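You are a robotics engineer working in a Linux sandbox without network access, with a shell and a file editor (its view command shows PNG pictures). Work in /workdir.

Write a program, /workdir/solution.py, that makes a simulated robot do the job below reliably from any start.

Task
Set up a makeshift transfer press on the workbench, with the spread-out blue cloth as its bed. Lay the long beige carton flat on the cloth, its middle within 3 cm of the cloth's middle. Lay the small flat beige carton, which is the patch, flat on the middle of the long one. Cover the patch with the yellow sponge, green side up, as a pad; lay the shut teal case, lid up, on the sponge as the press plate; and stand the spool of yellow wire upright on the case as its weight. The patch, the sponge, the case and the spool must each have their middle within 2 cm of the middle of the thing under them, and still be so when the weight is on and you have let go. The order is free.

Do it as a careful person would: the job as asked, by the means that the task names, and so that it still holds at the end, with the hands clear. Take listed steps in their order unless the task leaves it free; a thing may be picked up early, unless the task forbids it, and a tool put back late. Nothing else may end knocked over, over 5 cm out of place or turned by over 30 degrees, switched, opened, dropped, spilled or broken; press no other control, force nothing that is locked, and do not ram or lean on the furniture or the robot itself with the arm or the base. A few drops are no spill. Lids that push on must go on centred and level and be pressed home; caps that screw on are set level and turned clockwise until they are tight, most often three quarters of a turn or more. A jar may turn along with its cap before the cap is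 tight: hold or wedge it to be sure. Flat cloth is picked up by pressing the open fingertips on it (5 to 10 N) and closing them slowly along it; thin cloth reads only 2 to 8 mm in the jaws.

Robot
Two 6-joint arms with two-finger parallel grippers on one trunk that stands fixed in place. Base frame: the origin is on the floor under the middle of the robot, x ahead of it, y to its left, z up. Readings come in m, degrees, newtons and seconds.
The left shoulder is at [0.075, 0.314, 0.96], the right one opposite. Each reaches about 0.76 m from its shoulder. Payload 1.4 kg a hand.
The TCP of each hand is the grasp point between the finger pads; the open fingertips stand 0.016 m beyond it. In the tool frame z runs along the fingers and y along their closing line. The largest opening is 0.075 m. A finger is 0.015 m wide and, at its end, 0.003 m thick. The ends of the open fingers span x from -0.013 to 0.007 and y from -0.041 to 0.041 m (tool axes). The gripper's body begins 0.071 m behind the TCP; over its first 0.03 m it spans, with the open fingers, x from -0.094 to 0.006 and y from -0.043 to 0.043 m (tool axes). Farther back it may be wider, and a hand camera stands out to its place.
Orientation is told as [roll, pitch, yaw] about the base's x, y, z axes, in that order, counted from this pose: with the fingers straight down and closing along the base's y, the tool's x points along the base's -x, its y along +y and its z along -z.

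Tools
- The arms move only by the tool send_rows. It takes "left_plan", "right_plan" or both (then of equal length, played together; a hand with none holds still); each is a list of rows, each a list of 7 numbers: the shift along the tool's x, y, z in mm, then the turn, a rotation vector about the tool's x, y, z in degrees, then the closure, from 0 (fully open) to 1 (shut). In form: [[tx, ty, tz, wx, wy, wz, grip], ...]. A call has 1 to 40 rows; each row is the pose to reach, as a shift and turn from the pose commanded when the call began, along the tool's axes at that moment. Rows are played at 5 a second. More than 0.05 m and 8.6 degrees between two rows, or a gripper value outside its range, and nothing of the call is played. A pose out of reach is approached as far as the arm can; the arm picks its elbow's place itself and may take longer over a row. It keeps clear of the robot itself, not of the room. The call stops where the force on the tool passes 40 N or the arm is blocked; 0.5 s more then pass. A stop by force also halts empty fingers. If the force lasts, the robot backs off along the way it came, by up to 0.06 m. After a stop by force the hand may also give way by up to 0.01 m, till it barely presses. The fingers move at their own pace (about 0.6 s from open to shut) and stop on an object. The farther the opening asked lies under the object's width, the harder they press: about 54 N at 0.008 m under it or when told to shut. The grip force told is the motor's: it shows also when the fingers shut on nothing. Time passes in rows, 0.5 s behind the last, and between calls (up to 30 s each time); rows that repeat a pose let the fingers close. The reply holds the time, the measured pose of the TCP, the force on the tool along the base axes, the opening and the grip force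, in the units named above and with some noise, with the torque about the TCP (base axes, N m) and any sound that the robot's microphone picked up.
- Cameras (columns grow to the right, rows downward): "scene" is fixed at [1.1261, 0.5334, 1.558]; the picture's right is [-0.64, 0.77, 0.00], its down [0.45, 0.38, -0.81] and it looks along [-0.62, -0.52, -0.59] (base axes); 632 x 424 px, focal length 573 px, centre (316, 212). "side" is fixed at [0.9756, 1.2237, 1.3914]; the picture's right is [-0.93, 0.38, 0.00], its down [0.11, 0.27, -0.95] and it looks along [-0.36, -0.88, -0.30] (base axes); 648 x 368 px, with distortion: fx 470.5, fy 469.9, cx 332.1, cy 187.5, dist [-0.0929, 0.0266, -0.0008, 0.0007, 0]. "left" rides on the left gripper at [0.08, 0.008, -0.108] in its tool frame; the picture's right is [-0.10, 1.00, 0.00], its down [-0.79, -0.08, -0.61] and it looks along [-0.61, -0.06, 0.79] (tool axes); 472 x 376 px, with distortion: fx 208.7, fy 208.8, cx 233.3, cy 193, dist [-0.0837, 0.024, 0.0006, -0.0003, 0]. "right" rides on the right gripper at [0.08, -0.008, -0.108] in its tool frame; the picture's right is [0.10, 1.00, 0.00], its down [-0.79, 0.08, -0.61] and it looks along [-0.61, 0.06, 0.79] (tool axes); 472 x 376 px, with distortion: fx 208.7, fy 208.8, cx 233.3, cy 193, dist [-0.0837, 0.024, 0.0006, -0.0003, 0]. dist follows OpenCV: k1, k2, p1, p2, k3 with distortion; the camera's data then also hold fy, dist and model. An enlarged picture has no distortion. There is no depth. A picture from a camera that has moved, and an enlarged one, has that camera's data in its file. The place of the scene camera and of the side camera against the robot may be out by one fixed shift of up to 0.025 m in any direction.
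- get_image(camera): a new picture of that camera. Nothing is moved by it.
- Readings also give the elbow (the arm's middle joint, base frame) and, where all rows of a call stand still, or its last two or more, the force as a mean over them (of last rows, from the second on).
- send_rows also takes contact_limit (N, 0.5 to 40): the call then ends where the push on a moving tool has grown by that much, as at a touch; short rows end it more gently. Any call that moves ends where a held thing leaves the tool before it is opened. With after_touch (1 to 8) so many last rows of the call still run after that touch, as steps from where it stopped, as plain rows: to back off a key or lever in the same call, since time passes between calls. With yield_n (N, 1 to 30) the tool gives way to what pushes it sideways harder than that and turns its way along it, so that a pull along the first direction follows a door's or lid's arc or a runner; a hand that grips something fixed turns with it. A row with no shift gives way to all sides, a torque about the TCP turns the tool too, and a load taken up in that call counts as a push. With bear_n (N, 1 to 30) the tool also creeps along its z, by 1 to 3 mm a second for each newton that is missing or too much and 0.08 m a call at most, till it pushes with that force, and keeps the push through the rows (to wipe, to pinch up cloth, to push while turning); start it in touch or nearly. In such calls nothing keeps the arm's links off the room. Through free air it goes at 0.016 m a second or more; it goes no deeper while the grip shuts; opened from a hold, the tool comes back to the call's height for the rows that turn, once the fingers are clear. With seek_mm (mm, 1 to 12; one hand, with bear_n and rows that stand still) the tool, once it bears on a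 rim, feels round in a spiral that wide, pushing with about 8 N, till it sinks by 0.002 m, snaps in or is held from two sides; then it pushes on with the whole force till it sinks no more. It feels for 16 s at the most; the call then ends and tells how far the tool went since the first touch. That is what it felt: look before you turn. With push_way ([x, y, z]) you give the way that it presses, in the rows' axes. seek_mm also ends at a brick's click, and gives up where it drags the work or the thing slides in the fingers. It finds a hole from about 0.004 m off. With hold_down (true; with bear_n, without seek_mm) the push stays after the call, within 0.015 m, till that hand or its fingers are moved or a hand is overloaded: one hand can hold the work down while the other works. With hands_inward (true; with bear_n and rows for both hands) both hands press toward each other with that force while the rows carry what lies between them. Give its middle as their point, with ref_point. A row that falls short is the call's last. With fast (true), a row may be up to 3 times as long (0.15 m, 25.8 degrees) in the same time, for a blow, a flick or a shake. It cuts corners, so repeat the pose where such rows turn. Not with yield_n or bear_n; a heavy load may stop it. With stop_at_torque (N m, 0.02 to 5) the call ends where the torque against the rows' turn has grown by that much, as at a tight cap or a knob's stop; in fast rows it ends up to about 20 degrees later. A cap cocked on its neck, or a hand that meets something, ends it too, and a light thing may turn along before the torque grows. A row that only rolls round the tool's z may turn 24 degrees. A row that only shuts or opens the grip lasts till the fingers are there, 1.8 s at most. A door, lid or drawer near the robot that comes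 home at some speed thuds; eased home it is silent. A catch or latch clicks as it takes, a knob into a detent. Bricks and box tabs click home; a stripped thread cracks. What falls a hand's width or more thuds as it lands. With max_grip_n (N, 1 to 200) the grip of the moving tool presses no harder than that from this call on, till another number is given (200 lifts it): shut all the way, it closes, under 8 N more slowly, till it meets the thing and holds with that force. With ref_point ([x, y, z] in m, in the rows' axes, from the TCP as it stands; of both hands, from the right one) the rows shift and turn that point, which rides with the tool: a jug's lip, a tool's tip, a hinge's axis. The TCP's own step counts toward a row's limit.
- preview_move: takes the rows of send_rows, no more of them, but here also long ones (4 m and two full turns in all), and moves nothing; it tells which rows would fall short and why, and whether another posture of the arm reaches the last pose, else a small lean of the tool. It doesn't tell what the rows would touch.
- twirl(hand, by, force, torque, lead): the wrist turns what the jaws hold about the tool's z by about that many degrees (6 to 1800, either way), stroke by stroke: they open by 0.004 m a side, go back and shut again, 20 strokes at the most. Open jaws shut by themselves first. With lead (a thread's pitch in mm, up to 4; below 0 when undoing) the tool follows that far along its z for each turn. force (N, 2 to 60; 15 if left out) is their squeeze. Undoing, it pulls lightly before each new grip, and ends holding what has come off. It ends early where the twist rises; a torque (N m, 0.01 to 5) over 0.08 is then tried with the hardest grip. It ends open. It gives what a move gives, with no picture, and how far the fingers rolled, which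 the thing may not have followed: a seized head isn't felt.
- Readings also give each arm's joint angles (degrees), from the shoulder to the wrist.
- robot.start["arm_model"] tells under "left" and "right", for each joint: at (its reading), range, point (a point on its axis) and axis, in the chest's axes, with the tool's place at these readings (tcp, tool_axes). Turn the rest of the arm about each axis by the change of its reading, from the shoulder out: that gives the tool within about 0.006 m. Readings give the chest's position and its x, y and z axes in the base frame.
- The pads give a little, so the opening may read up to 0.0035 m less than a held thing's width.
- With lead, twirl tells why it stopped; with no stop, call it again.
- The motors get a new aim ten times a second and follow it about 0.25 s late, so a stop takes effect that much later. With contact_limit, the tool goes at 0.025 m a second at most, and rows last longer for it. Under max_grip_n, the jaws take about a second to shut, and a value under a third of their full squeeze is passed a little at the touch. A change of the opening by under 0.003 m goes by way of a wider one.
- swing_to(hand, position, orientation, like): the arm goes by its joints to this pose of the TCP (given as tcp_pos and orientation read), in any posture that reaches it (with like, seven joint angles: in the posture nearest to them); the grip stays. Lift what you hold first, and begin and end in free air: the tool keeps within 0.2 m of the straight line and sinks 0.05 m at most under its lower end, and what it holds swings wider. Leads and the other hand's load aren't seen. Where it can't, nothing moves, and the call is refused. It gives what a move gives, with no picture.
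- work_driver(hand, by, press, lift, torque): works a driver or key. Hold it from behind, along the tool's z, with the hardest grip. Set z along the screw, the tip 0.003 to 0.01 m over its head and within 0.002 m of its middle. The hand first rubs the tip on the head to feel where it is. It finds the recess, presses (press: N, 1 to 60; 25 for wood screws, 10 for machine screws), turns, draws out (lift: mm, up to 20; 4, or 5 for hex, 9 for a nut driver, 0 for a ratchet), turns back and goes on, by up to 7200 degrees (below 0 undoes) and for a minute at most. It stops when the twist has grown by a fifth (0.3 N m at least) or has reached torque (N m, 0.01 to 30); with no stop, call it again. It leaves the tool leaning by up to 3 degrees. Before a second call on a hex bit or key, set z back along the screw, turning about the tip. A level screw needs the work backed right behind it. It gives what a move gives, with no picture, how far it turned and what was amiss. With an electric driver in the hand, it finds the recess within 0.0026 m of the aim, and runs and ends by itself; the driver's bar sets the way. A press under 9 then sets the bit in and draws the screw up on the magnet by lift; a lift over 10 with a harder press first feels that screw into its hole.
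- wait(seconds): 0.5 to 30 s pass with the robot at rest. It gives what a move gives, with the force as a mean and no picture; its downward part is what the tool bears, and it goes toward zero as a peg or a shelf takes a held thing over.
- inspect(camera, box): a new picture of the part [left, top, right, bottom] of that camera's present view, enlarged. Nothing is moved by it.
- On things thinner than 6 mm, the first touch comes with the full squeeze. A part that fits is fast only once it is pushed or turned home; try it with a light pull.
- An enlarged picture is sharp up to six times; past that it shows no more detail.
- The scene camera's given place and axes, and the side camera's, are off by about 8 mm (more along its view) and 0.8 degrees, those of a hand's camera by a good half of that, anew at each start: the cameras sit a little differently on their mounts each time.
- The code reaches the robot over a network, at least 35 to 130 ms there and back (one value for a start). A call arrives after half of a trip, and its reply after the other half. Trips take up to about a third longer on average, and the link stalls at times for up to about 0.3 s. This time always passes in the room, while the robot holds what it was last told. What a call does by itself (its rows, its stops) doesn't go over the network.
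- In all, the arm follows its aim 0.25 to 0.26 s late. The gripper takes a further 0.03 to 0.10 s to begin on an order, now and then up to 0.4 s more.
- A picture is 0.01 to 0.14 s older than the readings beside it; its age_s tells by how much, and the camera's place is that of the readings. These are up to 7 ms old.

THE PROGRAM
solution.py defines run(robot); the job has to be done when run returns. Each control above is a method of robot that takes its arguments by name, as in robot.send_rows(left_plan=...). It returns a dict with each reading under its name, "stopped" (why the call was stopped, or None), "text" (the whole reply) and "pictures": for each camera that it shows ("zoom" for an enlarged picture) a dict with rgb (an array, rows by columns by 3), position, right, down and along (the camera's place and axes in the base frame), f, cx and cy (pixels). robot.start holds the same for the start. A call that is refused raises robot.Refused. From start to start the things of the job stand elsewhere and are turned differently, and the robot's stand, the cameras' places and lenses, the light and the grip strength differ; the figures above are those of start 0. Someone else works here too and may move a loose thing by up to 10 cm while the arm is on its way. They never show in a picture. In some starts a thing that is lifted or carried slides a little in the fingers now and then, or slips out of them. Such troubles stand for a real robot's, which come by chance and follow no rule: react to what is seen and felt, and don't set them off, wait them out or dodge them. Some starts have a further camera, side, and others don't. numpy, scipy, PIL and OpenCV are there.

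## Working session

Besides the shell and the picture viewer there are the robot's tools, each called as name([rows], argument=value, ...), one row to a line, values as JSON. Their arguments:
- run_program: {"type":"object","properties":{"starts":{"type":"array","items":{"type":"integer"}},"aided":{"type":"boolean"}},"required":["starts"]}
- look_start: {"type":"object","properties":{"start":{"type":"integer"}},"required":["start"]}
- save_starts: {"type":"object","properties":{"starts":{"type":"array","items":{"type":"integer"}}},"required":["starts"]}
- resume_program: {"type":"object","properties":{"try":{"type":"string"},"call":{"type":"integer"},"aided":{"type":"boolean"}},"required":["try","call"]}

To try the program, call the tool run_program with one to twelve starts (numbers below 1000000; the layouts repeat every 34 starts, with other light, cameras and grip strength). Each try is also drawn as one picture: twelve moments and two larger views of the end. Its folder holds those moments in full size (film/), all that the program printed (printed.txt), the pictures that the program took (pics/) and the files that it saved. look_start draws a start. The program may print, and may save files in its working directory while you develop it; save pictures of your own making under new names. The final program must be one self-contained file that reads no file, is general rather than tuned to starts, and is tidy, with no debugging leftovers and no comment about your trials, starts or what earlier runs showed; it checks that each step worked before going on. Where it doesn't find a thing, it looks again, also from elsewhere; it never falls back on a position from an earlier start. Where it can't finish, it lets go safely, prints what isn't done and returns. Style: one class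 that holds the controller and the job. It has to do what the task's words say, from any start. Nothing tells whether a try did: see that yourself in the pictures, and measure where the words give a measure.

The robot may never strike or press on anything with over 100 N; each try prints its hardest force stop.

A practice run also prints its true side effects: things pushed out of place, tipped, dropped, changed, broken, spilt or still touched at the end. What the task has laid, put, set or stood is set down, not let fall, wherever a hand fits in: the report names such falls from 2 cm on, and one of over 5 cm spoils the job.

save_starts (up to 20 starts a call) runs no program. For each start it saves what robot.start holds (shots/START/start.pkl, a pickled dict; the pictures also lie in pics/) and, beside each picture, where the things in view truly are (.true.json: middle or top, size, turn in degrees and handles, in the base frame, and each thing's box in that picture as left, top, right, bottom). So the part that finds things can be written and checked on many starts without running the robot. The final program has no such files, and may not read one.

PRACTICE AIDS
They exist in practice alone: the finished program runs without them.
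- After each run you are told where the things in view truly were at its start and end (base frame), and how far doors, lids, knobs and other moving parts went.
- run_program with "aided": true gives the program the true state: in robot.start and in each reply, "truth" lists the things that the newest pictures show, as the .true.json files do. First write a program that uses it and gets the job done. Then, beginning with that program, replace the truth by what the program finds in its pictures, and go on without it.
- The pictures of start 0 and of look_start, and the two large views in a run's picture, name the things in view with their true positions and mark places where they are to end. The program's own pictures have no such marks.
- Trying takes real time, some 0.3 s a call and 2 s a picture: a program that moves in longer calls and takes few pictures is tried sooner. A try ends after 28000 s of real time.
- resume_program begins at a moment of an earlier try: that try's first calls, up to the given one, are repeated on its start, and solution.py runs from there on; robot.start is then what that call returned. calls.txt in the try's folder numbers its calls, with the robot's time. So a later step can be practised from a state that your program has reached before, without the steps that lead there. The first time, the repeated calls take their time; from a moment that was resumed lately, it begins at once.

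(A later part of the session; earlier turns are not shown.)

```bash
cd /workdir/dev; cat src/d_plan.py src/e_move.py
```

```text
    # ------------------------------------------------------------------ reach and room

    @staticmethod
    def joints_for(hand, poses):
        """Joint angles (degrees) that give tool poses as read, and the distance from shoulder to wrist link."""
        fingers, across = poses[..., :3, 2], poses[..., :3, 0]
        wrist = poses[..., :3, :3] @ WRIST + poses[..., :3, 3] - ARM_BASE[hand]
        outward = unit(wrist * [1, 1, 0])
        pitch = np.arctan2(np.sum(fingers * outward, -1), fingers[..., 2]) % (2 * np.pi)
        out = np.sum(wrist * outward, -1) - SHOULDER - WRIST_LINK * np.sin(pitch)
        up = wrist[..., 2] - WRIST_LINK * np.cos(pitch)
        stretch = np.hypot(out, up)
        bend = np.arccos(np.clip((stretch ** 2 - UPPER_ARM ** 2 - FOREARM ** 2) / (2 * UPPER_ARM * FOREARM), -1, 1))
        lean = np.arctan2(out, up) - np.arctan2(FOREARM * np.sin(bend), UPPER_ARM + FOREARM * np.cos(bend))
        elbow = bend + np.radians(FOREARM_BEND)
        swing = np.arcsin(np.sum(fingers * np.cross(UP, outward), -1))
        unrolled = np.cos(pitch)[..., None] * outward - np.sin(pitch)[..., None] * UP
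        roll = np.arctan2(np.sum(across * np.cross(fingers, unrolled), -1), np.sum(across * unrolled, -1))
        angles = np.stack([np.radians(heading(wrist)), lean, elbow, pitch - lean - elbow, swing, roll], -1)
        return np.degrees(angles), stretch

    @staticmethod
    def pose_for(hand, joints):
        """The tool pose that these joint angles give."""
        azimuth, lean, elbow, flex, swing, roll = joints
        links = [(90, SHOULDER), (lean, UPPER_ARM), (lean + elbow - FOREARM_BEND, FOREARM),
                 (lean + elbow + flex, WRIST_LINK)]
        wrist = ARM_BASE[hand] + turn("z", azimuth) @ sum(turn("y", angle) @ UP * length for angle, length in links)
        axes = turn("z", azimuth) @ turn("y", lean + elbow + flex) @ turn("x", -swing) @ turn("z", roll)
        return frame(wrist - axes @ WRIST, axes)

    def as_read(self, hand, poses):
        """What the readings will be when the tool truly has these poses."""
        shift, twist = self.errors[hand]
        return frame(poses[..., :3, 3] - shift, poses[..., :3, :3] @ twist.T)

    def as_true(self, hand, pose):
        """Where the tool truly is when it is read at this pose."""
        shift, twist = self.errors[hand]
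        return frame(pose[:3, 3] + shift, pose[:3, :3] @ twist)

    def slack(self, hand, poses):
        """How far (m) true tool poses lie inside the arm's reach; the wrist's limits count as reach."""
        joints, stretch = self.joints_for(hand, self.as_read(hand, poses))
        wrist_room = np.min([86, 86, 116] - abs(joints[..., 3:]), -1)
        return np.minimum(np.minimum(FULL_STRETCH - stretch, stretch - 0.18), 0.002 * wrist_room)

    @staticmethod
    def distance(poses, balls, name, place):
        """Least distance between a thing and balls that ride on the poses."""
        length, width, height = SIZE[name]
        corner = width / 2 if name == SPOOL else 0
        local = carry(np.linalg.inv(place) @ poses, balls[:, :3])
        flat = abs(local[..., :2]) - [length / 2 - corner, width / 2 - corner]
        beside = np.maximum(np.linalg.norm(np.maximum(flat, 0), axis=-1) - corner, 0)
        return np.min(np.hypot(beside, np.maximum(local[..., 2] - height, 0)) - balls[:, 3], -1)

    def wall_gap(self, hand, poses, balls):
        """Least distance of the wall from balls that ride on the tool poses, and from the wrist's motor."""
        wrist, (stand, radius) = poses[..., :3, :3] @ WRIST + poses[..., :3, 3], WRIST_MOTOR
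        motor = wrist + stand * unit(np.cross(poses[..., :3, 2], np.cross(UP, wrist - ARM_BASE[hand])))
        farthest = np.max(carry(poses, balls[:, :3]) @ self.wall[:3] + balls[:, 3], -1)
        return self.wall[3] - np.maximum(farthest, motor @ self.wall[:3] + radius)

    def room(self, hand, poses, floor, others, fingers=OPEN_FINGERS, spare=0.0):
        """For tool poses at a thing lying at height `floor`: cost of their tightness (infinite where they
        cannot be had with so much to spare), and per other thing whether it is in the way."""
        slack, wall = self.slack(hand, poses), self.wall_gap(hand, poses, np.vstack([HAND_BALLS, fingers]))
        lowest = np.min(carry(poses, HAND_BALLS[:, :3])[..., 2] - HAND_BALLS[:, 3], -1) - BENCH
        cost = 2 * (ramp(slack, 0.025, 0) ** 2 + ramp(lowest, 0.024, 0) ** 2 + ramp(wall, 0.03, 0) ** 2)
        cost[np.minimum(slack, np.minimum(lowest, wall - 0.002)) < spare] = np.inf
        blocked = {}
        for name, place in others.items():
            gap = self.distance(poses, HAND_BALLS, name, place)
            if place[2, 3] + SIZE[name][2] > floor + 0.005:
                gap = np.minimum(gap, self.distance(poses, fingers, name, place) + 0.003)
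            cost += 2 * ramp(gap, 0.025, 0.005) ** 2
            blocked[name] = gap < 0.004 + spare
        return cost, blocked

    @staticmethod
    def grasps(name, place):
        """Ways to take a thing: the tool's poses in the thing's frame, and what speaks against each."""
        spots, sides, skews, heights, _ = GRASPS[name]
        skews = sorted({sign * skew for skew in skews for sign in (-1, 1)})
        spot, side, end, skew, height, tilt = np.array(list(product(
            spots, sides, (0, 180), skews, heights, (0, 10, 20, 26, 32, 38, 42, 46, 49, 52, 54, 56, 58)))).T
        axes = turn("z", side + end + skew) @ turn("y", -tilt) @ FINGERS_DOWN
        position = turn("z", side + end)[:, :, 0] * spot[:, None] - axes @ PAD
        on_cloth = 0.0015 * (place[2, 3] > BENCH + 0.003)
        position[:, 2] = height + on_cloth + 0.016 * np.cos(np.radians(tilt)) + 0.007 * np.sin(np.radians(tilt))
        cost = (((tilt - 34) / 25) ** 2 + (skew / max(skews[-1], 1)) ** 2 + 150 * (height - heights[0])
                + 2 * (spot / min(spots)) ** 2 + (name == PATCH) * (side > 0) * (0.2 + (skew / 14) ** 2))
        return frame(position, axes), cost

    @staticmethod
    def clamped(name, held):
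        """A thing's poses in the tool's frame once the shutting jaws have squared and centred it."""
        across = held[..., 1, :3] * [1, 1, 0]
        if name != SPOOL:
            across = across * (abs(across) == abs(across).max(-1, keepdims=True))
        twist = np.cross((held[..., :3, :3] @ unit(across)[..., None])[..., 0], [0, 1, 0])
        axes = Rotation.from_rotvec(twist).as_matrix()
        position = (axes @ (held[..., :3, 3] - PAD)[..., None])[..., 0] + PAD
        return frame(position * [1, 0, 1], axes @ held[..., :3, :3])

    @staticmethod
    def fingertip_holds(name, way):
        """Ways to press the shut fingers on a thing's top to slide it one way: the tool's poses in the thing's
        frame, and what speaks against each.  Rolled on its side, the hand can lie flatter and so reaches
        farther.  The sponge clings to the bench, and tips over unless it is pressed behind its middle."""
        _, width, top = SIZE[name]
        spots = {LONG: np.outer((-0.06, 0.06), (1, 0, 0)), SPONGE: np.outer((0, -0.008, -0.016), way)}
        options = product(spots.get(name, [0 * UP]), np.linspace(0, width / 2 - 0.007, 4), range(0, 360, 6),
                          SLIDING_POSTURES)
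        *spot, short, side, tilt, roll = np.array([(*spot, *rest, *posture) for spot, *rest, posture in options]).T
        axes = turn("z", side) @ turn("y", -tilt) @ FINGERS_DOWN @ turn("z", roll)
        tips = np.array(list(product((-0.002, 0.006), (-0.003, 0.003), [0.016]))) @ np.swapaxes(axes, 1, 2)
        lowest = tips[np.arange(len(tips)), tips[..., 2].argmin(1)]
        touch = np.transpose(spot) - turn("z", side)[:, :, 0] * short[:, None]
        cost = abs(tilt - 32) / 25 + 150 * touch @ way if name == SPONGE else abs(tilt - 68) / 25
        return frame(touch + top * UP - lowest, axes), cost + 150 * short

    def stroke(self, name, hand):
        """The shift that brings a thing within a hand's easy reach and off the wall, and the things in its way.
        It stays off the cloth's rim, and between the things and the wall, where there is sure to be bench."""
        place, shifts = self.places[name], lattice(0.08, 0.08, 0, step=0.01)
        lengths, moved = np.linalg.norm(shifts, axis=1), nudge(place, shifts)
        spots = PARTS[name][-1].spots[::3] * [1, 1, 0]
        rim = np.c_[spots, np.zeros(len(spots))]
        ground = np.vstack([self.cloth[:, 0], *(self.corners(*entry)[:, :2] for entry in self.places.items())])
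        ground = np.vstack([ground, ground + np.outer(self.wall[3] - WALL_GAP - ground @ self.wall[:2], self.wall[:2])])
        radii = np.linalg.norm((self.as_read(hand, moved)[:, :3, 3] - ARM_BASE[hand])[:, :2], axis=1)
        cost = (60 * np.maximum(radii - EASY_REACH[name], 0) + 10 * lengths + 4 * radii
                + 80 * np.maximum(moved[:, :3, 3] @ self.wall[:3] - self.wall[3] + 0.095, 0)
                + 900 * np.maximum(0.014 - self.depth(cv2.convexHull(np.float32(ground)), moved[:, :3, 3]), 0))
        swept = np.array([nudge(place, share * shifts) for share in (0.5, 1)])
        if place[2, 3] < BENCH + 0.003:
            cost += 150 * np.maximum(self.depth(self.cloth, carry(swept, spots)).max((0, 2)) + 0.008, 0)
        hits = {other: self.distance(swept, rim, other, pose).min(0)
                < min(0.008, self.distance(place, rim, other, pose) - 0.001)
                for other, pose in self.places.items() if other != name}
        cost += sum((9 if other in self.pile else 1) * hit for other, hit in hits.items())
        best = np.where((lengths > 0.025) & (lengths < 0.085), cost, np.inf).argmin()
        return shifts[best], [other for other in hits if hits[other][best]]

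    @staticmethod
    def depth(outline, points):
        """How far points lie inside an outline."""
        depths = [cv2.pointPolygonTest(outline, (x, y), True) for x, y, _ in points.reshape(-1, 3).tolist()]
        return np.reshape(depths, points.shape[:-1])

    def settings(self, hand, name, held, goal, others):
        """For each way of holding a thing (its poses in the tool's frame): the best tool pose for setting it
        down at the goal, level if at all possible, and its cost."""
        level = np.linalg.inv(held)[:, None]
        veer, dip = np.array(list(product((0, -10, 10, -20, 20, -32, 32, -45, 45), (0, -4, 4, -9, 9)))).T
        level = frame(axes=turn("z", -heading(np.cross(level[..., :3, 1], UP)))) @ level
        goals = goal + SIZE[name][0] / 2 * np.radians(abs(dip))[:, None] * UP
        poses = frame(goals, turn("z", heading(goal - ARM_BASE[hand]) + veer) @ turn("y", dip)) @ level
        cost, blocked = self.room(hand, poses, goal[2], others)
        cost += 2 * ramp(self.slack(hand, nudge(poses, 0.035 * UP)), 0.035, 0) ** 2
        cost += (veer / 40) ** 2 + abs(dip) + np.where(sum(blocked.values()), np.inf, 0)
        best, rows = cost.argmin(1), np.arange(len(held))
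        return poses[rows, best], cost[rows, best]

    def plan(self, name, goal, hands=HANDS, sliding=False, near=None):
        """The best way to take a thing, or to slide it: the hand, its pose, and the things in the way.  A thing
        is taken so that it can be set down at the goal, if there is one.  With `near`, the hand is already at
        the thing and is to turn little from that pose.  None if it cannot be done."""
        place, best = self.places[name], None
        others = {other: pose for other, pose in self.places.items() if other != name}
        for hand in hands:
            stroke, blockers = self.stroke(name, hand) if sliding else (None, [])
            local, base_cost = (self.fingertip_holds(name, unit(stroke) @ place[:3, :3]) if sliding
                                else self.grasps(name, place))
            reached = np.flatnonzero(self.slack(hand, place @ local) > -0.002)
            poses = place @ local[reached]
            limits = place[2, 3], others, SHUT_FINGERS if sliding else OPEN_FINGERS, 0.003 if near is None else -0.002
            cost, blocked = self.room(hand, poses, *limits)
            for share in (0.5, 1) if sliding else ():
                for other, hit in self.room(hand, nudge(poses, share * stroke), *limits)[1].items():
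                    blocked[other] |= hit
            cost += base_cost[reached] + np.sum((self.joints_for(hand, poses)[0][:, 4:] / 60) ** 2, 1)
            cost += sum((12 if other in self.pile else 4) * hit for other, hit in blocked.items())
            for fumble in self.fumbles:
                cost += 4 * ramp(np.sum((poses - fumble)[:, :3] ** 2 * [1, 1, 1, 100], (1, 2)), 0.3, 0)
            if near is not None:
                cost += 4 * np.sum((poses - near)[:, :3, :3] ** 2, (1, 2))
            short = [k for k in np.argsort(cost)[:150] if np.isfinite(cost[k])]
            if short and goal is not None:
                held = self.clamped(name, np.linalg.inv(local[reached[short]]))
                cost[short] += np.minimum(self.settings(hand, name, held, goal, others)[1], 9)
            k = min(short, key=cost.__getitem__, default=None)
            if short and (best is None or cost[k] < best.cost):
                blockers += [other for other in blocked if blocked[other][k]]
                best = SimpleNamespace(hand=hand, sliding=sliding, pose=poses[k], stroke=stroke, cost=cost[k],
                                       blockers=[other for other in blockers if other not in self.pile])
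        return best

    @staticmethod
    def inward(hand, pose):
        """The level direction from a pose to the arm's base."""
        return unit((ARM_BASE[hand] - pose[:3, 3]) * [1, 1, 0])
    # ------------------------------------------------------------------ moving

    def read_pose(self, hand):
        axes = Rotation.from_euler("xyz", self.readings[hand + "_orientation"], degrees=True).as_matrix()
        return frame(self.readings[hand + "_tcp_pos"], axes @ FINGERS_DOWN)

    def tool(self, hand):
        return self.as_true(hand, self.read_pose(hand))

    def gap(self, hand):
        return self.readings[hand + "_finger_gap"]

    def take_aim(self, hand):
        """Command the pose that the tool is read at, so that the commanded pose is known again."""
        pose = self.aims[hand] = self.read_pose(hand)
        self.drags[hand] = np.zeros(6)
        angles = Rotation.from_matrix(pose[:3, :3] @ FINGERS_DOWN).as_euler("xyz", degrees=True)
        try:
            self.readings = self.robot.swing_to(hand=hand, position=pose[:3, 3].tolist(), orientation=angles.tolist(),
                                                like=list(self.readings[hand + "_joint angles"]))
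        except self.robot.Refused:
            pass

    def send(self, hand, poses, **options):
        """Play commanded poses, in as many rows as their distances take.  A call that is stopped is a setback."""
        path = []
        for start, goal in zip([self.aims[hand], *poses], poses):
            shift = goal[:3, 3] - start[:3, 3]
            twist = Rotation.from_matrix(goal[:3, :3] @ start[:3, :3].T).as_rotvec()
            count = 1 + int(max(np.linalg.norm(shift) / 0.04, np.degrees(np.linalg.norm(twist)) / 8))
            path += [nudge(start, shift * k / count, twist * k / count) for k in range(1, count + 1)]
        for first in range(0, len(path), 40):
            steps = np.linalg.inv(self.aims[hand]) @ path[first:first + 40]
            rows = np.c_[1000 * steps[:, :3, 3], Rotation.from_matrix(steps[:, :3, :3]).as_rotvec(degrees=True),
                         np.full(len(steps), self.grips[hand])]
            self.readings = self.robot.send_rows(**{hand + "_plan": rows.tolist()}, **options)
            self.aims[hand] = self.aims[hand] @ steps[-1]
            stop = self.readings["stopped"] or "short" * ("out of reach" in self.readings["text"])
            if stop:
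                self.take_aim(hand)
            if hand in self.held and ("left the tool" in stop or self.gap(hand) < 0.008):
                raise Setback(f"the {self.held.pop(hand)[0]} slipped out of the fingers")
            if stop:
                raise Setback(f"the {hand} arm was stopped")

    def follow(self, hand, poses, presses=0.0):
        """Lead the tool through true poses.  Each joint is commanded ahead by what friction and load hold
        it back, and by what it takes to press down with so many newtons at each pose."""
        have = self.joints_for(hand, self.read_pose(hand))[0]
        limit = 2.5 * JOINT_PLAY + 1.2
        lead = np.clip(self.joints_for(hand, self.aims[hand])[0] - have, -limit, limit)
        wants, commands = self.joints_for(hand, self.as_read(hand, poses))[0], []
        for want, press in zip(wants, np.broadcast_to(presses, len(poses))):
            change = (np.sign(want - have) - self.drags[hand]) * (1 - np.exp(-abs(want - have) / 0.25))
            self.drags[hand] += change
            lead, have = lead + JOINT_PLAY * change, want
            joints = want + lead
            if press:
                heights = np.array([self.pose_for(hand, want + step)[2, 3] for step in np.eye(6)])
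                levers = (heights - self.pose_for(hand, want)[2, 3]) / np.radians(1)
                joints -= np.degrees(press * levers / JOINT_STIFFNESS)
            joints += max(FOREARM_BEND + 5 - joints[2], 0) * np.array([0, -0.5, 1, -0.5, 0, 0])  # never quite straight
            commands.append(self.pose_for(hand, np.clip(joints, -JOINT_RANGE, JOINT_RANGE)))
        self.send(hand, np.array(commands))

    @staticmethod
    def between(hand, start, goal, step):
        """Poses from start to goal, eased in and out, along an arc about the arm's base."""
        offsets = [pose[:3, 3] - ARM_BASE[hand] for pose in (start, goal)]
        sweep = wrap(heading(offsets[1]) - heading(offsets[0]))
        swung_back = turn("z", -sweep)
        twist = Rotation.from_matrix(start[:3, :3].T @ swung_back @ goal[:3, :3]).as_rotvec()
        rows = max(np.linalg.norm(offsets[1] - offsets[0]) / step, (np.degrees(np.linalg.norm(twist)) + abs(sweep)) / 6)
        share = 0.5 - 0.5 * np.cos(np.linspace(0, np.pi, int(1.6 * rows) + 2)[1:, None])
        straight = frame(offsets[0] + share * (swung_back @ offsets[1] - offsets[0]),
                         start[:3, :3] @ Rotation.from_rotvec(share * twist).as_matrix())
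        return frame(ARM_BASE[hand], turn("z", share[:, 0] * sweep)) @ straight

    def glide(self, hand, goal, tolerance=None, step=0.012):
        """Move straight to a true pose; with a tolerance, correct until the readings are that near to it."""
        self.follow(hand, self.between(hand, self.tool(hand), goal, step))
        for _ in range(3 if tolerance else 0):
            if np.linalg.norm(self.tool(hand)[:3, 3] - goal[:3, 3]) < tolerance:
                break
            self.follow(hand, self.between(hand, self.tool(hand), goal, 0.003))

    def settle(self, hand):
        """Wait until the arm has stopped swaying."""
        for _ in range(4):
            before = self.tool(hand)[:3, 3]
            self.readings = self.robot.wait(seconds=0.7)
            if np.linalg.norm(self.tool(hand)[:3, 3] - before) < 0.0008:
                break

    def bulk(self, hand):
        """Balls that fill the hand and its load, in the tool's frame."""
        if hand not in self.held:
            return np.vstack([HAND_BALLS, SHUT_FINGERS if self.grips[hand] == 1 else OPEN_FINGERS])
        name, held = self.held[hand]
        spots = carry(held, np.vstack([part.spots[::5] for part in PARTS[name]]))
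        return np.vstack([HAND_BALLS, OPEN_FINGERS, np.c_[spots, np.zeros(len(spots))]])

    def clearance(self, hand, poses):
        """Least distance of the hand and its load from the bench and from the things on it."""
        balls = self.bulk(hand)
        gaps = [self.distance(poses, balls, name, place) for name, place in self.places.items()]
        return np.min([np.min(carry(poses, balls[:, :3])[..., 2] - balls[:, 3], -1) - CLOTH_TOP, *gaps], 0)

    def off_wall(self, hand, poses, margin):
        """The poses, moved away from the wall where the hand comes nearer to it than the margin."""
        gap = self.wall_gap(hand, poses, self.bulk(hand))
        return nudge(poses, np.minimum(gap - margin, 0)[..., None] * self.wall[:3])

    def travel(self, hand, goal):
        """Go to a true pose in free air, on the lowest path that stays clear of everything."""
        ends = np.array([self.tool(hand), goal])
        step = 0.018 if hand in self.held else 0.028

        def margin(path, at_ends, most):
            away = np.linalg.norm((path[:, None] - ends)[..., :2, 3], axis=2)
            return np.minimum(np.min(at_ends + 0.4 * away, 1), most)

        path = self.between(hand, *ends, step)
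        for level in np.arange(ends[:, 2, 3].min() + 0.01, 1.15, 0.01):
            if np.all(self.clearance(hand, path) >= margin(path, self.clearance(hand, ends) - 0.004, 0.032)):
                break
            corners = ends.copy()
            corners[:, 2, 3] = np.maximum(ends[:, 2, 3], level)
            stations = [ends[0], *(self.within_reach(hand, corner) for corner in corners), goal]
            path = np.vstack([self.between(hand, a, b, step) for a, b in zip(stations, stations[1:])])
        self.follow(hand, self.off_wall(hand, path, margin(path, self.wall_gap(hand, ends, self.bulk(hand)), 0.03)))

    def within_reach(self, hand, pose):
        """The pose, drawn in toward the arm's base as far as it takes to reach it."""
        options = nudge(pose, np.arange(0, 0.2, 0.002)[:, None] * self.inward(hand, pose))
        stretch = self.joints_for(hand, self.as_read(hand, options))[1]
        return options[np.argmax(stretch < FULL_STRETCH - 0.002)]

    def stand_off(self, hand, pose, height):
        """A pose above the given one, and a little back along the fingers."""
        return self.within_reach(hand, nudge(pose, height * (UP - 0.5 * pose[:3, 2] * [1, 1, 0])))

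    @staticmethod
    def radial_pose(hand, azimuth, radius, height, tilt):
        axes = turn("z", azimuth)
        position = ARM_BASE[hand] * [1, 1, 0] + axes @ [radius, 0, height]
        return frame(position, axes @ turn("y", -tilt) @ FINGERS_DOWN)

    def free_height(self):
        """A height at which the empty hand is clear of everything on the bench."""
        return max([1.0, *(place[2, 3] + SIZE[name][2] + 0.05 for name, place in self.places.items())])

    def park(self, hand):
        """Draw the arm in, out of the other's way and out of the scene camera's view of the bench."""
        rest = self.off_wall(hand, self.radial_pose(hand, 0.8 * self.homes[hand], 0.25, 1.08, 28), 0.03)
        if np.linalg.norm(self.tool(hand)[:3, 3] - rest[:3, 3]) > 0.04:
            self.travel(hand, rest)

    def rise(self, hand, height):
        """Move straight up, as far as the arm's reach allows."""
        self.glide(hand, self.within_reach(hand, nudge(self.tool(hand), height * UP)), 0.012)

    def set_grip(self, hand, closure, force=200):
        if closure != self.grips[hand]:
            self.grips[hand] = closure
            self.send(hand, np.repeat(self.aims[hand][None], 3, 0), max_grip_n=force)
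```

```bash
cd /workdir/dev; cat src/f_look.py
```

```text
    # ------------------------------------------------------------------ finding things

    def next_layer(self):
        """The layer that belongs on the pile's top, in a tuple that is empty if there is none."""
        return LAYERS[LAYERS.index(self.pile[-1]) + 1:][:1] if self.pile else ()

    def resting_height(self, spot):
        return CLOTH_TOP if self.cloth is not None and self.depth(self.cloth, spot) > 0 else BENCH

    def hand_parts(self, hand):
        """The parts of a hand that hide things from its camera, with their poses in the tool's frame."""
        fingers = [(FINGERS[side], frame([0, side * self.gap(hand) / 2, 0])) for side in FINGERS]
        return [(GRIPPER_BODY, frame()), *fingers]

    def screens(self, skip=(), hand=None):
        """The parts that may hide things: other things, and the hand that looks, with its load."""
        parts = [(part, place) for name, place in self.places.items() if name not in skip for part in PARTS[name]]
        if hand:
            tool = self.tool(hand)
            parts += [(part, tool @ pose) for part, pose in self.hand_parts(hand)]
            if hand in self.held and self.held[hand][0] not in skip:
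                name, held = self.held[hand]
                parts += [(part, tool @ held) for part in PARTS[name]]
        return parts

    @staticmethod
    def outlines(mask):
        """The outlines of a mask's regions, the largest first."""
        found = cv2.findContours(mask, cv2.RETR_EXTERNAL, cv2.CHAIN_APPROX_NONE)[0]
        return sorted(found, key=cv2.contourArea, reverse=True)

    def find_cloth(self, view):
        """Note the cloth's outline and middle, if enough of it shows."""
        mask = cv2.morphologyEx((view.likeness["blue"] > 0.5).astype(np.uint8), cv2.MORPH_OPEN, np.ones((3, 3)))
        rims = [self.unproject(view, rim[:, 0], CLOTH_TOP)[:, :2] for rim in self.outlines(mask)[:4] if len(rim) > 40]
        if rims:
            rim = np.vstack([rim for rim in rims if np.linalg.norm(rim.mean(0) - rims[0].mean(0)) < 0.25])
            outline = cv2.convexHull(rim.astype(np.float32))
            centre, sides, _ = cv2.minAreaRect(outline)
            if 0.28 < min(sides) and max(sides) < 0.40:
                self.cloth, self.middle = outline, np.array(centre)

    def find_wall(self, view):
        """Note the bench's longest edge that has the whole robot on its inner side: the wall stands behind it."""
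        top = np.maximum(view.likeness["wood"] * ramp(view.tint[..., 2], -1.1, -0.7), view.likeness["blue"]) > 0.5
        top = cv2.morphologyEx(top.astype(np.uint8), cv2.MORPH_CLOSE, np.ones((3, 3)))
        top = cv2.morphologyEx(top, cv2.MORPH_OPEN, np.ones((7, 7)))
        longest = 10
        for outline in self.outlines(top)[:1]:
            pixels = outline[np.all((outline > 2) & (outline < np.array(top.shape[::-1]) - 3), 2)]
            rim = self.unproject(view, pixels, BENCH) * [1, 1, 0]
            rim = rim[np.linalg.norm(rim, axis=1) < 1.3]
            for outward, along, _ in np.swapaxes(turn("z", np.arange(0, 360, 0.5)), 1, 2):
                offset = np.percentile(rim @ outward, 97)
                edge = rim[abs(rim @ outward - offset) < 0.006]
                length = len(np.unique(np.round(edge @ along, 2)))
                if length > longest and max(base @ outward for base in ARM_BASE.values()) + 0.05 < offset < 0.9:
                    longest, self.wall = length, (edge, outward, along)
        if longest > 10:
            edge, outward, along = self.wall
            slope, offset = np.polyfit(edge @ along, edge @ outward, 1)
            self.wall = np.r_[outward - slope * along, offset + WALL_GAP]

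    def best_match(self, view, name, pose, span, rise, screens):
        """The pose near the given one, at any heading, in which the thing's colours match best."""
        shifts, best = lattice(span, span, rise), (-1, pose)
        for yaw in range(0, 180, {SPOOL: 180, LONG: 6}.get(name, 15)):
            turned = nudge(pose, 0, np.radians(yaw) * UP)
            scores = self.match(view, {name: turned}, screens, shifts)
            if scores.max() > best[0]:
                best = scores.max(), nudge(turned, shifts[scores.argmax()])
        return best

    def likely_places(self, view, name):
        """Poses at which the bench, seen from above, shows the thing's top, its flank, and bare ground around."""
        length, width, height = SIZE[name]
        grid = np.mgrid[0.15:1.05:0.004, -0.9:0.7:0.004, BENCH + height:1].squeeze().transpose(1, 2, 0)
        pixels = self.project(view, grid)[0]
        top, flank, wood, cloth = (self.sample(view.likeness[colour], pixels)
                                   for colour in (PARTS[name][-1].colour, PARTS[name][0].colour, "wood", "blue"))
        around = (1 - top) * (0.3 + 0.7 * np.max([flank, wood, cloth], 0))
        offsets = np.mgrid[-0.1:0.101:0.004, -0.1:0.101:0.004].transpose(1, 2, 0)
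        yaws, scores = np.arange(0, 180, 10), []
        for yaw in yaws:
            beyond = np.max(abs(offsets @ turn("z", yaw)[:2, :2]) - [length / 2, width / 2], -1)
            inside, ring = (mask / mask.sum() for mask in (beyond < -0.002, (beyond > 0.002) & (beyond < 0.016)))
            scores.append(cv2.filter2D(top, -1, inside) * cv2.filter2D(around, -1, ring)
                          * (0.4 + 0.6 * ramp(cv2.filter2D(flank, -1, ring), 0, 0.1)))
        best = np.max(scores, 0)
        peaks = np.argwhere((best == cv2.dilate(best, np.ones((15, 15)))) & (best > 0.08))
        for row, column in sorted(peaks, key=lambda peak: -best[tuple(peak)])[:4]:
            spot = grid[row, column]
            yaw = yaws[np.argmax([score[row, column] for score in scores])]
            yield frame([*spot[:2], self.resting_height(spot)], turn("z", yaw))

    def search(self, view, name, screens):
        """Look for a thing all over a picture, and on the pile if it comes next.  Gives what might be it:
        scores (0 to 1) and poses."""
        guesses = []
        for pose in self.likely_places(view, name):
            guesses += [pose, self.best_match(view, name, pose, 0.012, 0, screens)[1]]
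        if name in self.next_layer():
            guesses.append(self.best_match(view, name, frame(self.goal_of(name)), 0.032, 0, screens)[1])
        return [self.confirm(view, name, guess, screens) for guess in guesses]

    def locate(self, view, names, hand=None):
        """Note where a picture shows these loose things.  No two things can be at the same place."""
        screens, finds = self.screens(set(LAYERS) - set(self.pile), hand), []
        settled = {name: place for name, place in self.places.items() if name not in names}

        def apart(name, place):
            return not any(self.overlap(name, place, *entry) for entry in settled.items())

        for name in names:
            options = [self.confirm(view, name, self.places[name], screens)] if name in self.places else []
            if not options or options[0][0] < 0.6:
                options = [option for option in options + self.search(view, name, screens) if apart(name, option[1])]
                if hand is None and max((score for score, _ in options), default=0) < 0.6:
                    options = self.confirm_closely(name, options, screens)
            finds += [(score, name, place) for score, place in options if score > 0.38]
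        for _, name, place in sorted(finds, key=lambda find: -find[0]):
            if name not in settled and apart(name, place):
                self.places[name] = settled[name] = place
                if place[2, 3] > CLOTH_TOP + 0.008:
                    self.pile.append(name)

    def overlap(self, name, place, other, pose):
        """Whether the middle of either thing lies in the other."""
        return min(self.distance(place, np.array([[0, 0, SIZE[name][2] / 2, 0]]), other, pose),
                   self.distance(pose, np.array([[0, 0, SIZE[other][2] / 2, 0]]), name, place)) < 0.004

    def confirm_closely(self, name, options, screens):
        """Judge the best few doubtful finds anew, each in an enlarged scene picture."""
        judged = []
        for score, place in sorted(options, key=lambda option: -option[0]):
            known = any(self.overlap(name, place, name, pose) for _, pose in judged)
            if score > 0.12 and len(judged) < 3 and not known:
                view = self.scene_view(self.corners(name, place))
                guesses = place, self.best_match(view, name, place, 0.012, 0, screens)[1]
                outcomes = [self.confirm(view, name, guess, screens) for guess in guesses]
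                judged.append(max(outcomes, key=lambda outcome: outcome[0]))
        return judged

    def confirm(self, view, name, pose, screens):
        """Fit a lying thing in a picture whose camera may be nearer or farther than thought.  Gives a score
        (0 to 1) and the thing's pose."""
        moved, found = self.fit(view, {name: pose}, {name: [0.04, 0.04, 0.03, 0, 0, 0.3]}, [0] * 6, UP, screens, 0.008)
        ray = moved[name][:3, 3] + SIZE[name][2] / 2 * UP - view.pose[:3, 3]
        rise = pose[2, 3] - moved[name][2, 3]
        score = found[name] * self.match(view, moved, screens)[0] * ramp(abs(rise), 0.09, 0.05)
        return score, nudge(moved[name], ray * rise / ray[2])

    def scene_view(self, around=None):
        """A picture from the scene camera: whole, or enlarged about some points."""
        if around is None:
            picture = self.robot.get_image(camera="scene")["pictures"]["scene"]
        else:
            whole = self.wholes["scene"]
            whole.pose = whole.pose if self.scene_pose is None else self.scene_pose
            picture = self.robot.inspect(camera="scene", box=self.box_about(whole, around, 12))["pictures"]["zoom"]
        view = self.view_of("scene", picture)
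        view.pose = view.pose if self.scene_pose is None else self.scene_pose
        return view

    def box_about(self, view, points, margin):
        """The part of a picture, of the picture's own shape, that holds the points."""
        size = np.array(view.rgb.shape[1::-1])
        pixels = np.clip(self.project(view, points)[0], 0, size)
        half = size * np.clip(np.max((np.ptp(pixels, axis=0) + 2 * margin) / size), 0.2, 1) / 2
        centre = np.clip((pixels.min(0) + pixels.max(0)) / 2, half, size - half)
        return [int(edge) for edge in (*(centre - half), *(centre + half))]

    def survey(self):
        """Look over the bench with the scene camera: the cloth, the pile, and the loose things."""
        view = self.scene_view()
        self.find_cloth(view)
        # A layer that has slipped from the hand may lie on the pile and hide its top.
        self.locate(view, [name for name in self.next_layer() if name not in self.places])
        self.check_pile(view)
        self.locate(view, [name for name in LAYERS if name not in self.pile and self.misses[name] < 2])
        if self.scene_pose is None:
            spreads = {name: [0.05, 0.05, 0, 0, 0, 0.2] for name in self.places}
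            for _ in range(2):
                self.places.update(self.fit(view, self.places, spreads, [0, 0, 0.02, 0.012, 0.012, 0],
                                            view.pose[:3, 3], reach=0.004)[0])
            self.scene_pose = view.pose
            self.find_cloth(view)
            self.find_wall(view)

    def check_pile(self, whole):
        """Measure the pile in an enlarged scene picture.  Top layers that are not there are struck from it."""
        while self.pile:
            poses, shifts = self.as_stacked(self.pile), lattice(0.12, 0.12, 0)
            shift = shifts[self.match(whole, poses, (), shifts).argmax()]
            poses = {name: nudge(pose, shift) for name, pose in poses.items()}
            view = self.scene_view(np.vstack([self.corners(name, pose) for name, pose in poses.items()]))
            terms = [0.01, 0.01, 0, 0, 0, 0.03], poses[LONG][:3, 3], ()
            best = self.seek_top(view, self.judge(view, view.pose, poses, *terms), self.pile, 0.06, *terms)
            if best.found[self.pile[-1]] > 0.45:
                for name, pose in best.poses.items():
                    self.places[name] = self.scene_pose @ np.linalg.inv(best.camera) @ pose
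                return
            del self.places[self.pile.pop()]

    def judge(self, view, camera, poses, camera_spread, pivot, screens):
        """Fit one lying thing, or the layers of the pile, from a guess of the camera's pose.  Gives the
        outcome and its score (0 to 2)."""
        *lower, top = poses
        spreads = {name: [0.0015, 0.0015, 0.001, 0.015, 0.015, 0.03] for name in lower}
        spreads[top] = [0.004, 0.004, 0.001, 0.03, 0.03, 0.1] if lower else [0, 0, 0, 0, 0, 0.2]
        spreads[next(iter(poses))][2:5] = 0, 0, 0
        view.pose = camera
        moved, found = self.fit(view, poses, spreads, camera_spread, pivot, screens)
        shown = np.mean([found[name] for name in poses if name != PATCH or name == top])
        return SimpleNamespace(camera=view.pose, poses=moved, found=found,
                               score=shown + self.match(view, moved, screens)[0])

    def seek_top(self, view, best, layers, margin, camera_spread, pivot, screens):
        """Try whether a pile of these layers, with the top one wherever it matches best, fits the picture
        better by a margin than the outcome so far."""
        if len(layers) == 1:
            return best
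        view.pose, poses, top = best.camera, self.as_stacked(layers, best.poses), layers[-1]
        under = [(part, poses[name]) for name in layers[:-1] for part in PARTS[name]]
        poses[top] = self.best_match(view, top, poses[top], 0.024, 0, [*screens, *under])[1]
        other = self.judge(view, best.camera, poses, camera_spread, pivot, screens)
        return other if other.score > best.score + margin else best

    def as_stacked(self, names, places=None):
        """The poses of the pile's layers if each lies level on the one under it."""
        places, heights = places or self.places, CLOTH_TOP + np.cumsum([0, *(SIZE[name][2] for name in names)])
        return {name: frame([*places[name][:2, 3], height], turn("z", heading(places[name][:3, 0])))
                for name, height in zip(names, heights)}

    def look_around(self):
        """Look for what is missing from elsewhere: with the hands' cameras, and past the moved arms."""
        for hand, veer in product(HANDS, (0, -30, 30)):
            missing = [name for name in LAYERS if name not in self.places]
            if not missing and self.cloth is not None:
                break
            self.park(*set(HANDS) - {hand})
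            toward = heading(np.r_[(0.5, 0) if self.cloth is None else self.middle, 0] - ARM_BASE[hand])
            self.travel(hand, self.off_wall(hand, self.radial_pose(hand, toward + veer, 0.34, 1.06, 22), 0.06))
            self.find_cloth(self.scene_view())
            self.locate(self.hand_view(hand), missing, hand)
            self.locate(self.scene_view(), [name for name in missing
                                            if name not in self.places and self.misses[name] < 2])

    def hand_view(self, hand, around=None, margin=0):
        """A picture from a hand's camera, whole or enlarged about some points, with the camera's true pose as
        far as it is known."""
        self.settle(hand)
        whole = self.wholes[hand]
        mount = nudge(self.mounts[hand], self.mount_errors.get(hand, 0))
        whole.pose = self.tool(hand) @ mount
        if around is None:
            picture = self.robot.get_image(camera=hand)["pictures"][hand]
        else:
            picture = self.robot.inspect(camera=hand, box=self.box_about(whole, around, margin))["pictures"]["zoom"]
        view = self.view_of(hand, picture)
        view.read, view.mount = view.pose @ np.linalg.inv(self.mounts[hand]), mount
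        view.pose = self.as_true(hand, view.read) @ mount
        return view

    def calibrate(self, hand):
        """Learn how the hand's camera really sits, from where it sees the fingertips.  What lies behind them
        may mislead, so two views have to agree."""
        for other in self.anchored - {hand}:
            self.errors[hand] = self.errors[other][0], np.eye(3)
        toward, findings = np.r_[self.middle, 0] - ARM_BASE[hand], []
        tips = np.array([TIP * [1, side, 1] for side in (-1, 1)])
        self.set_grip(hand, 0.0)
        for veer, draw_in in product((0, 12, -12), (0.1, 0.17)):
            radius = min(np.hypot(*toward[:2]), 0.56) - draw_in
            self.travel(hand, self.radial_pose(hand, heading(toward) + veer, radius, self.free_height(), 24))
            view = self.hand_view(hand, carry(self.tool(hand), tips), 50)
            view.pose = view.mount
            pixels = [self.fingertip(view, pixel) for pixel in self.project(view, tips)[0]]
            if all(pixel is not None for pixel in pixels):
                rays = unit(np.c_[(pixels - view.centre) / view.focal, [1, 1]]) @ view.mount[:3, :3].T
                across = [np.eye(3) - np.outer(ray, ray) for ray in rays]
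                error = np.linalg.solve(sum(across), across[0] @ tips[0] + across[1] @ tips[1]) - view.mount[:3, 3]
                for earlier in findings:
                    if np.linalg.norm(error - earlier) < 0.002:
                        self.mount_errors[hand] = (error + earlier) / 2
                        return
                findings.append(error)
        self.mount_errors[hand] = min(findings, key=np.linalg.norm, default=np.zeros(3))

    @staticmethod
    def fingertip(view, pixel):
        """The topmost point of the dark finger near a pixel, or None if what lies behind it is too dark."""
        half = int(0.1 * view.focal)
        corner = np.maximum(pixel.astype(int) - half, 0)
        light = view.rgb[corner[1]:corner[1] + 2 * half, corner[0]:corner[0] + 2 * half].max(2)
        light = cv2.resize(cv2.GaussianBlur(light, (0, 0), 0.5), None, fx=3, fy=3)
        behind, finger = np.percentile(light[:half], 20), np.percentile(light[-half:], 8)
        labels = cv2.connectedComponents((light < (behind + finger) / 2).astype(np.uint8))[1]
        if behind < 1.6 * finger or not labels[-1].any():
            return None
        rows, columns = np.nonzero(labels == np.bincount(labels[-1][labels[-1] > 0]).argmax())
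        top = columns[rows < rows.min() + 9]
        if min(rows.min(), top.min(), light.shape[1] - 1 - top.max()) == 0:
            return None
        return corner + np.array([top.mean() + 0.5, rows.min()]) / 3 - 0.5

    def corners(self, name, pose):
        return carry(pose, slab(*SIZE[name][:2], [(0, 0), (SIZE[name][2], 0)]))

    def look(self, hand, names, doubt):
        """Look at a thing, or at the layers of the stack, and at what the hand holds.  `doubt` tells how far
        (m) they may be from where they are thought to be.  Tells whether they were seen."""
        around = [self.corners(name, self.places[name]) for name in names]
        if hand in self.held:
            around.append(self.corners(self.held[hand][0], self.tool(hand) @ self.held[hand][1]))
        view = self.hand_view(hand, np.vstack(around), 15 + 1200 * doubt)
        if hand in self.held:
            self.see_held(hand, view)
        return bool(names) and self.see_lying(hand, view, names, doubt)

    def see_lying(self, hand, view, names, doubt):
        """Fit a lying thing or the pile in a hand's picture, and learn from that where the hand truly is.  Tells
        whether all is there."""
        start, screens, rise = view.pose, self.screens(names, hand), np.clip(doubt / 2, 0.009, 0.028)
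        if len(names) == 1:
            poses = {names[0]: self.places[names[0]]}
            pose = self.best_match(view, names[0], poses[names[0]], doubt, rise, screens)[1]
            shift = pose[:3, 3] - poses[names[0]][:3, 3]
            guess = shift, {names[0]: nudge(pose, -shift)}
        else:
            poses, shifts = self.as_stacked(names), lattice(doubt, doubt, rise, step=0.003)
            guess = shifts[np.argmax(self.match(view, poses, screens, shifts) - np.linalg.norm(shifts, axis=1))], poses
        best = None
        for shift, poses in ((np.zeros(3), poses), guess):
            camera = nudge(start, -shift)
            terms = ([0.01, 0.01, 0.01, 0.03, 0.03, 0.002], (camera @ np.linalg.inv(view.mount))[:3, 3],
                     self.screens(names) + [(part, nudge(pose, -shift)) for part, pose in self.screens(LAYERS, hand)])
            outcome = self.judge(view, camera, poses, *terms)
            if best is None or outcome.score > best.score + 0.05:
                best, best_terms = outcome, terms
        if hand not in self.held:
            best = self.seek_top(view, best, names, 0.1, *best_terms)
            if PATCH in names[:-1]:  # it cannot be seen under the sponge, but its height can
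                best = self.seek_top(view, best, [name for name in names if name != PATCH], 0.2, *best_terms)
        if max(best.found.values()) < 0.5:
            return False
        tool = best.camera @ np.linalg.inv(view.mount)
        self.errors[hand] = tool[:3, 3] - view.read[:3, 3], view.read[:3, :3].T @ tool[:3, :3]
        self.anchored.add(hand)
        self.places.update({name: pose for name, pose in best.poses.items() if best.found[name] > 0.35})
        if len(best.poses) < len(names):
            self.pile.remove(PATCH)
            del self.places[PATCH]
            raise Setback("the patch has slid out from under the sponge")
        return best.found[names[-1]] > 0.35

    def see_held(self, hand, view):
        """Fit the thing in the hand, which may have slid between the pads."""
        name, held = self.held[hand]
        view, screens = SimpleNamespace(**vars(view) | {"pose": view.mount}), self.hand_parts(hand)
        shifts = lattice(0.028, 0, 0.028)
        unlikely = 4 * np.linalg.norm(shifts, axis=1)
        k, best = np.argmax(self.match(view, {name: held}, screens, shifts) - unlikely), 0.75
        for guess, doubt in ((held, 0), (nudge(held, shifts[k]), 0.1 + unlikely[k])):
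            moved, found = self.fit(view, {name: guess}, {name: [0.004, 0.001, 0.004, 0, 0, 0]}, [0] * 6, UP, screens)
            off_centre = abs(moved[name][1, 3])
            score = found[name] + self.match(view, moved, screens)[0] - doubt - 100 * off_centre
            if score > best:
                best, self.held[hand] = score, (name, moved[name])
```

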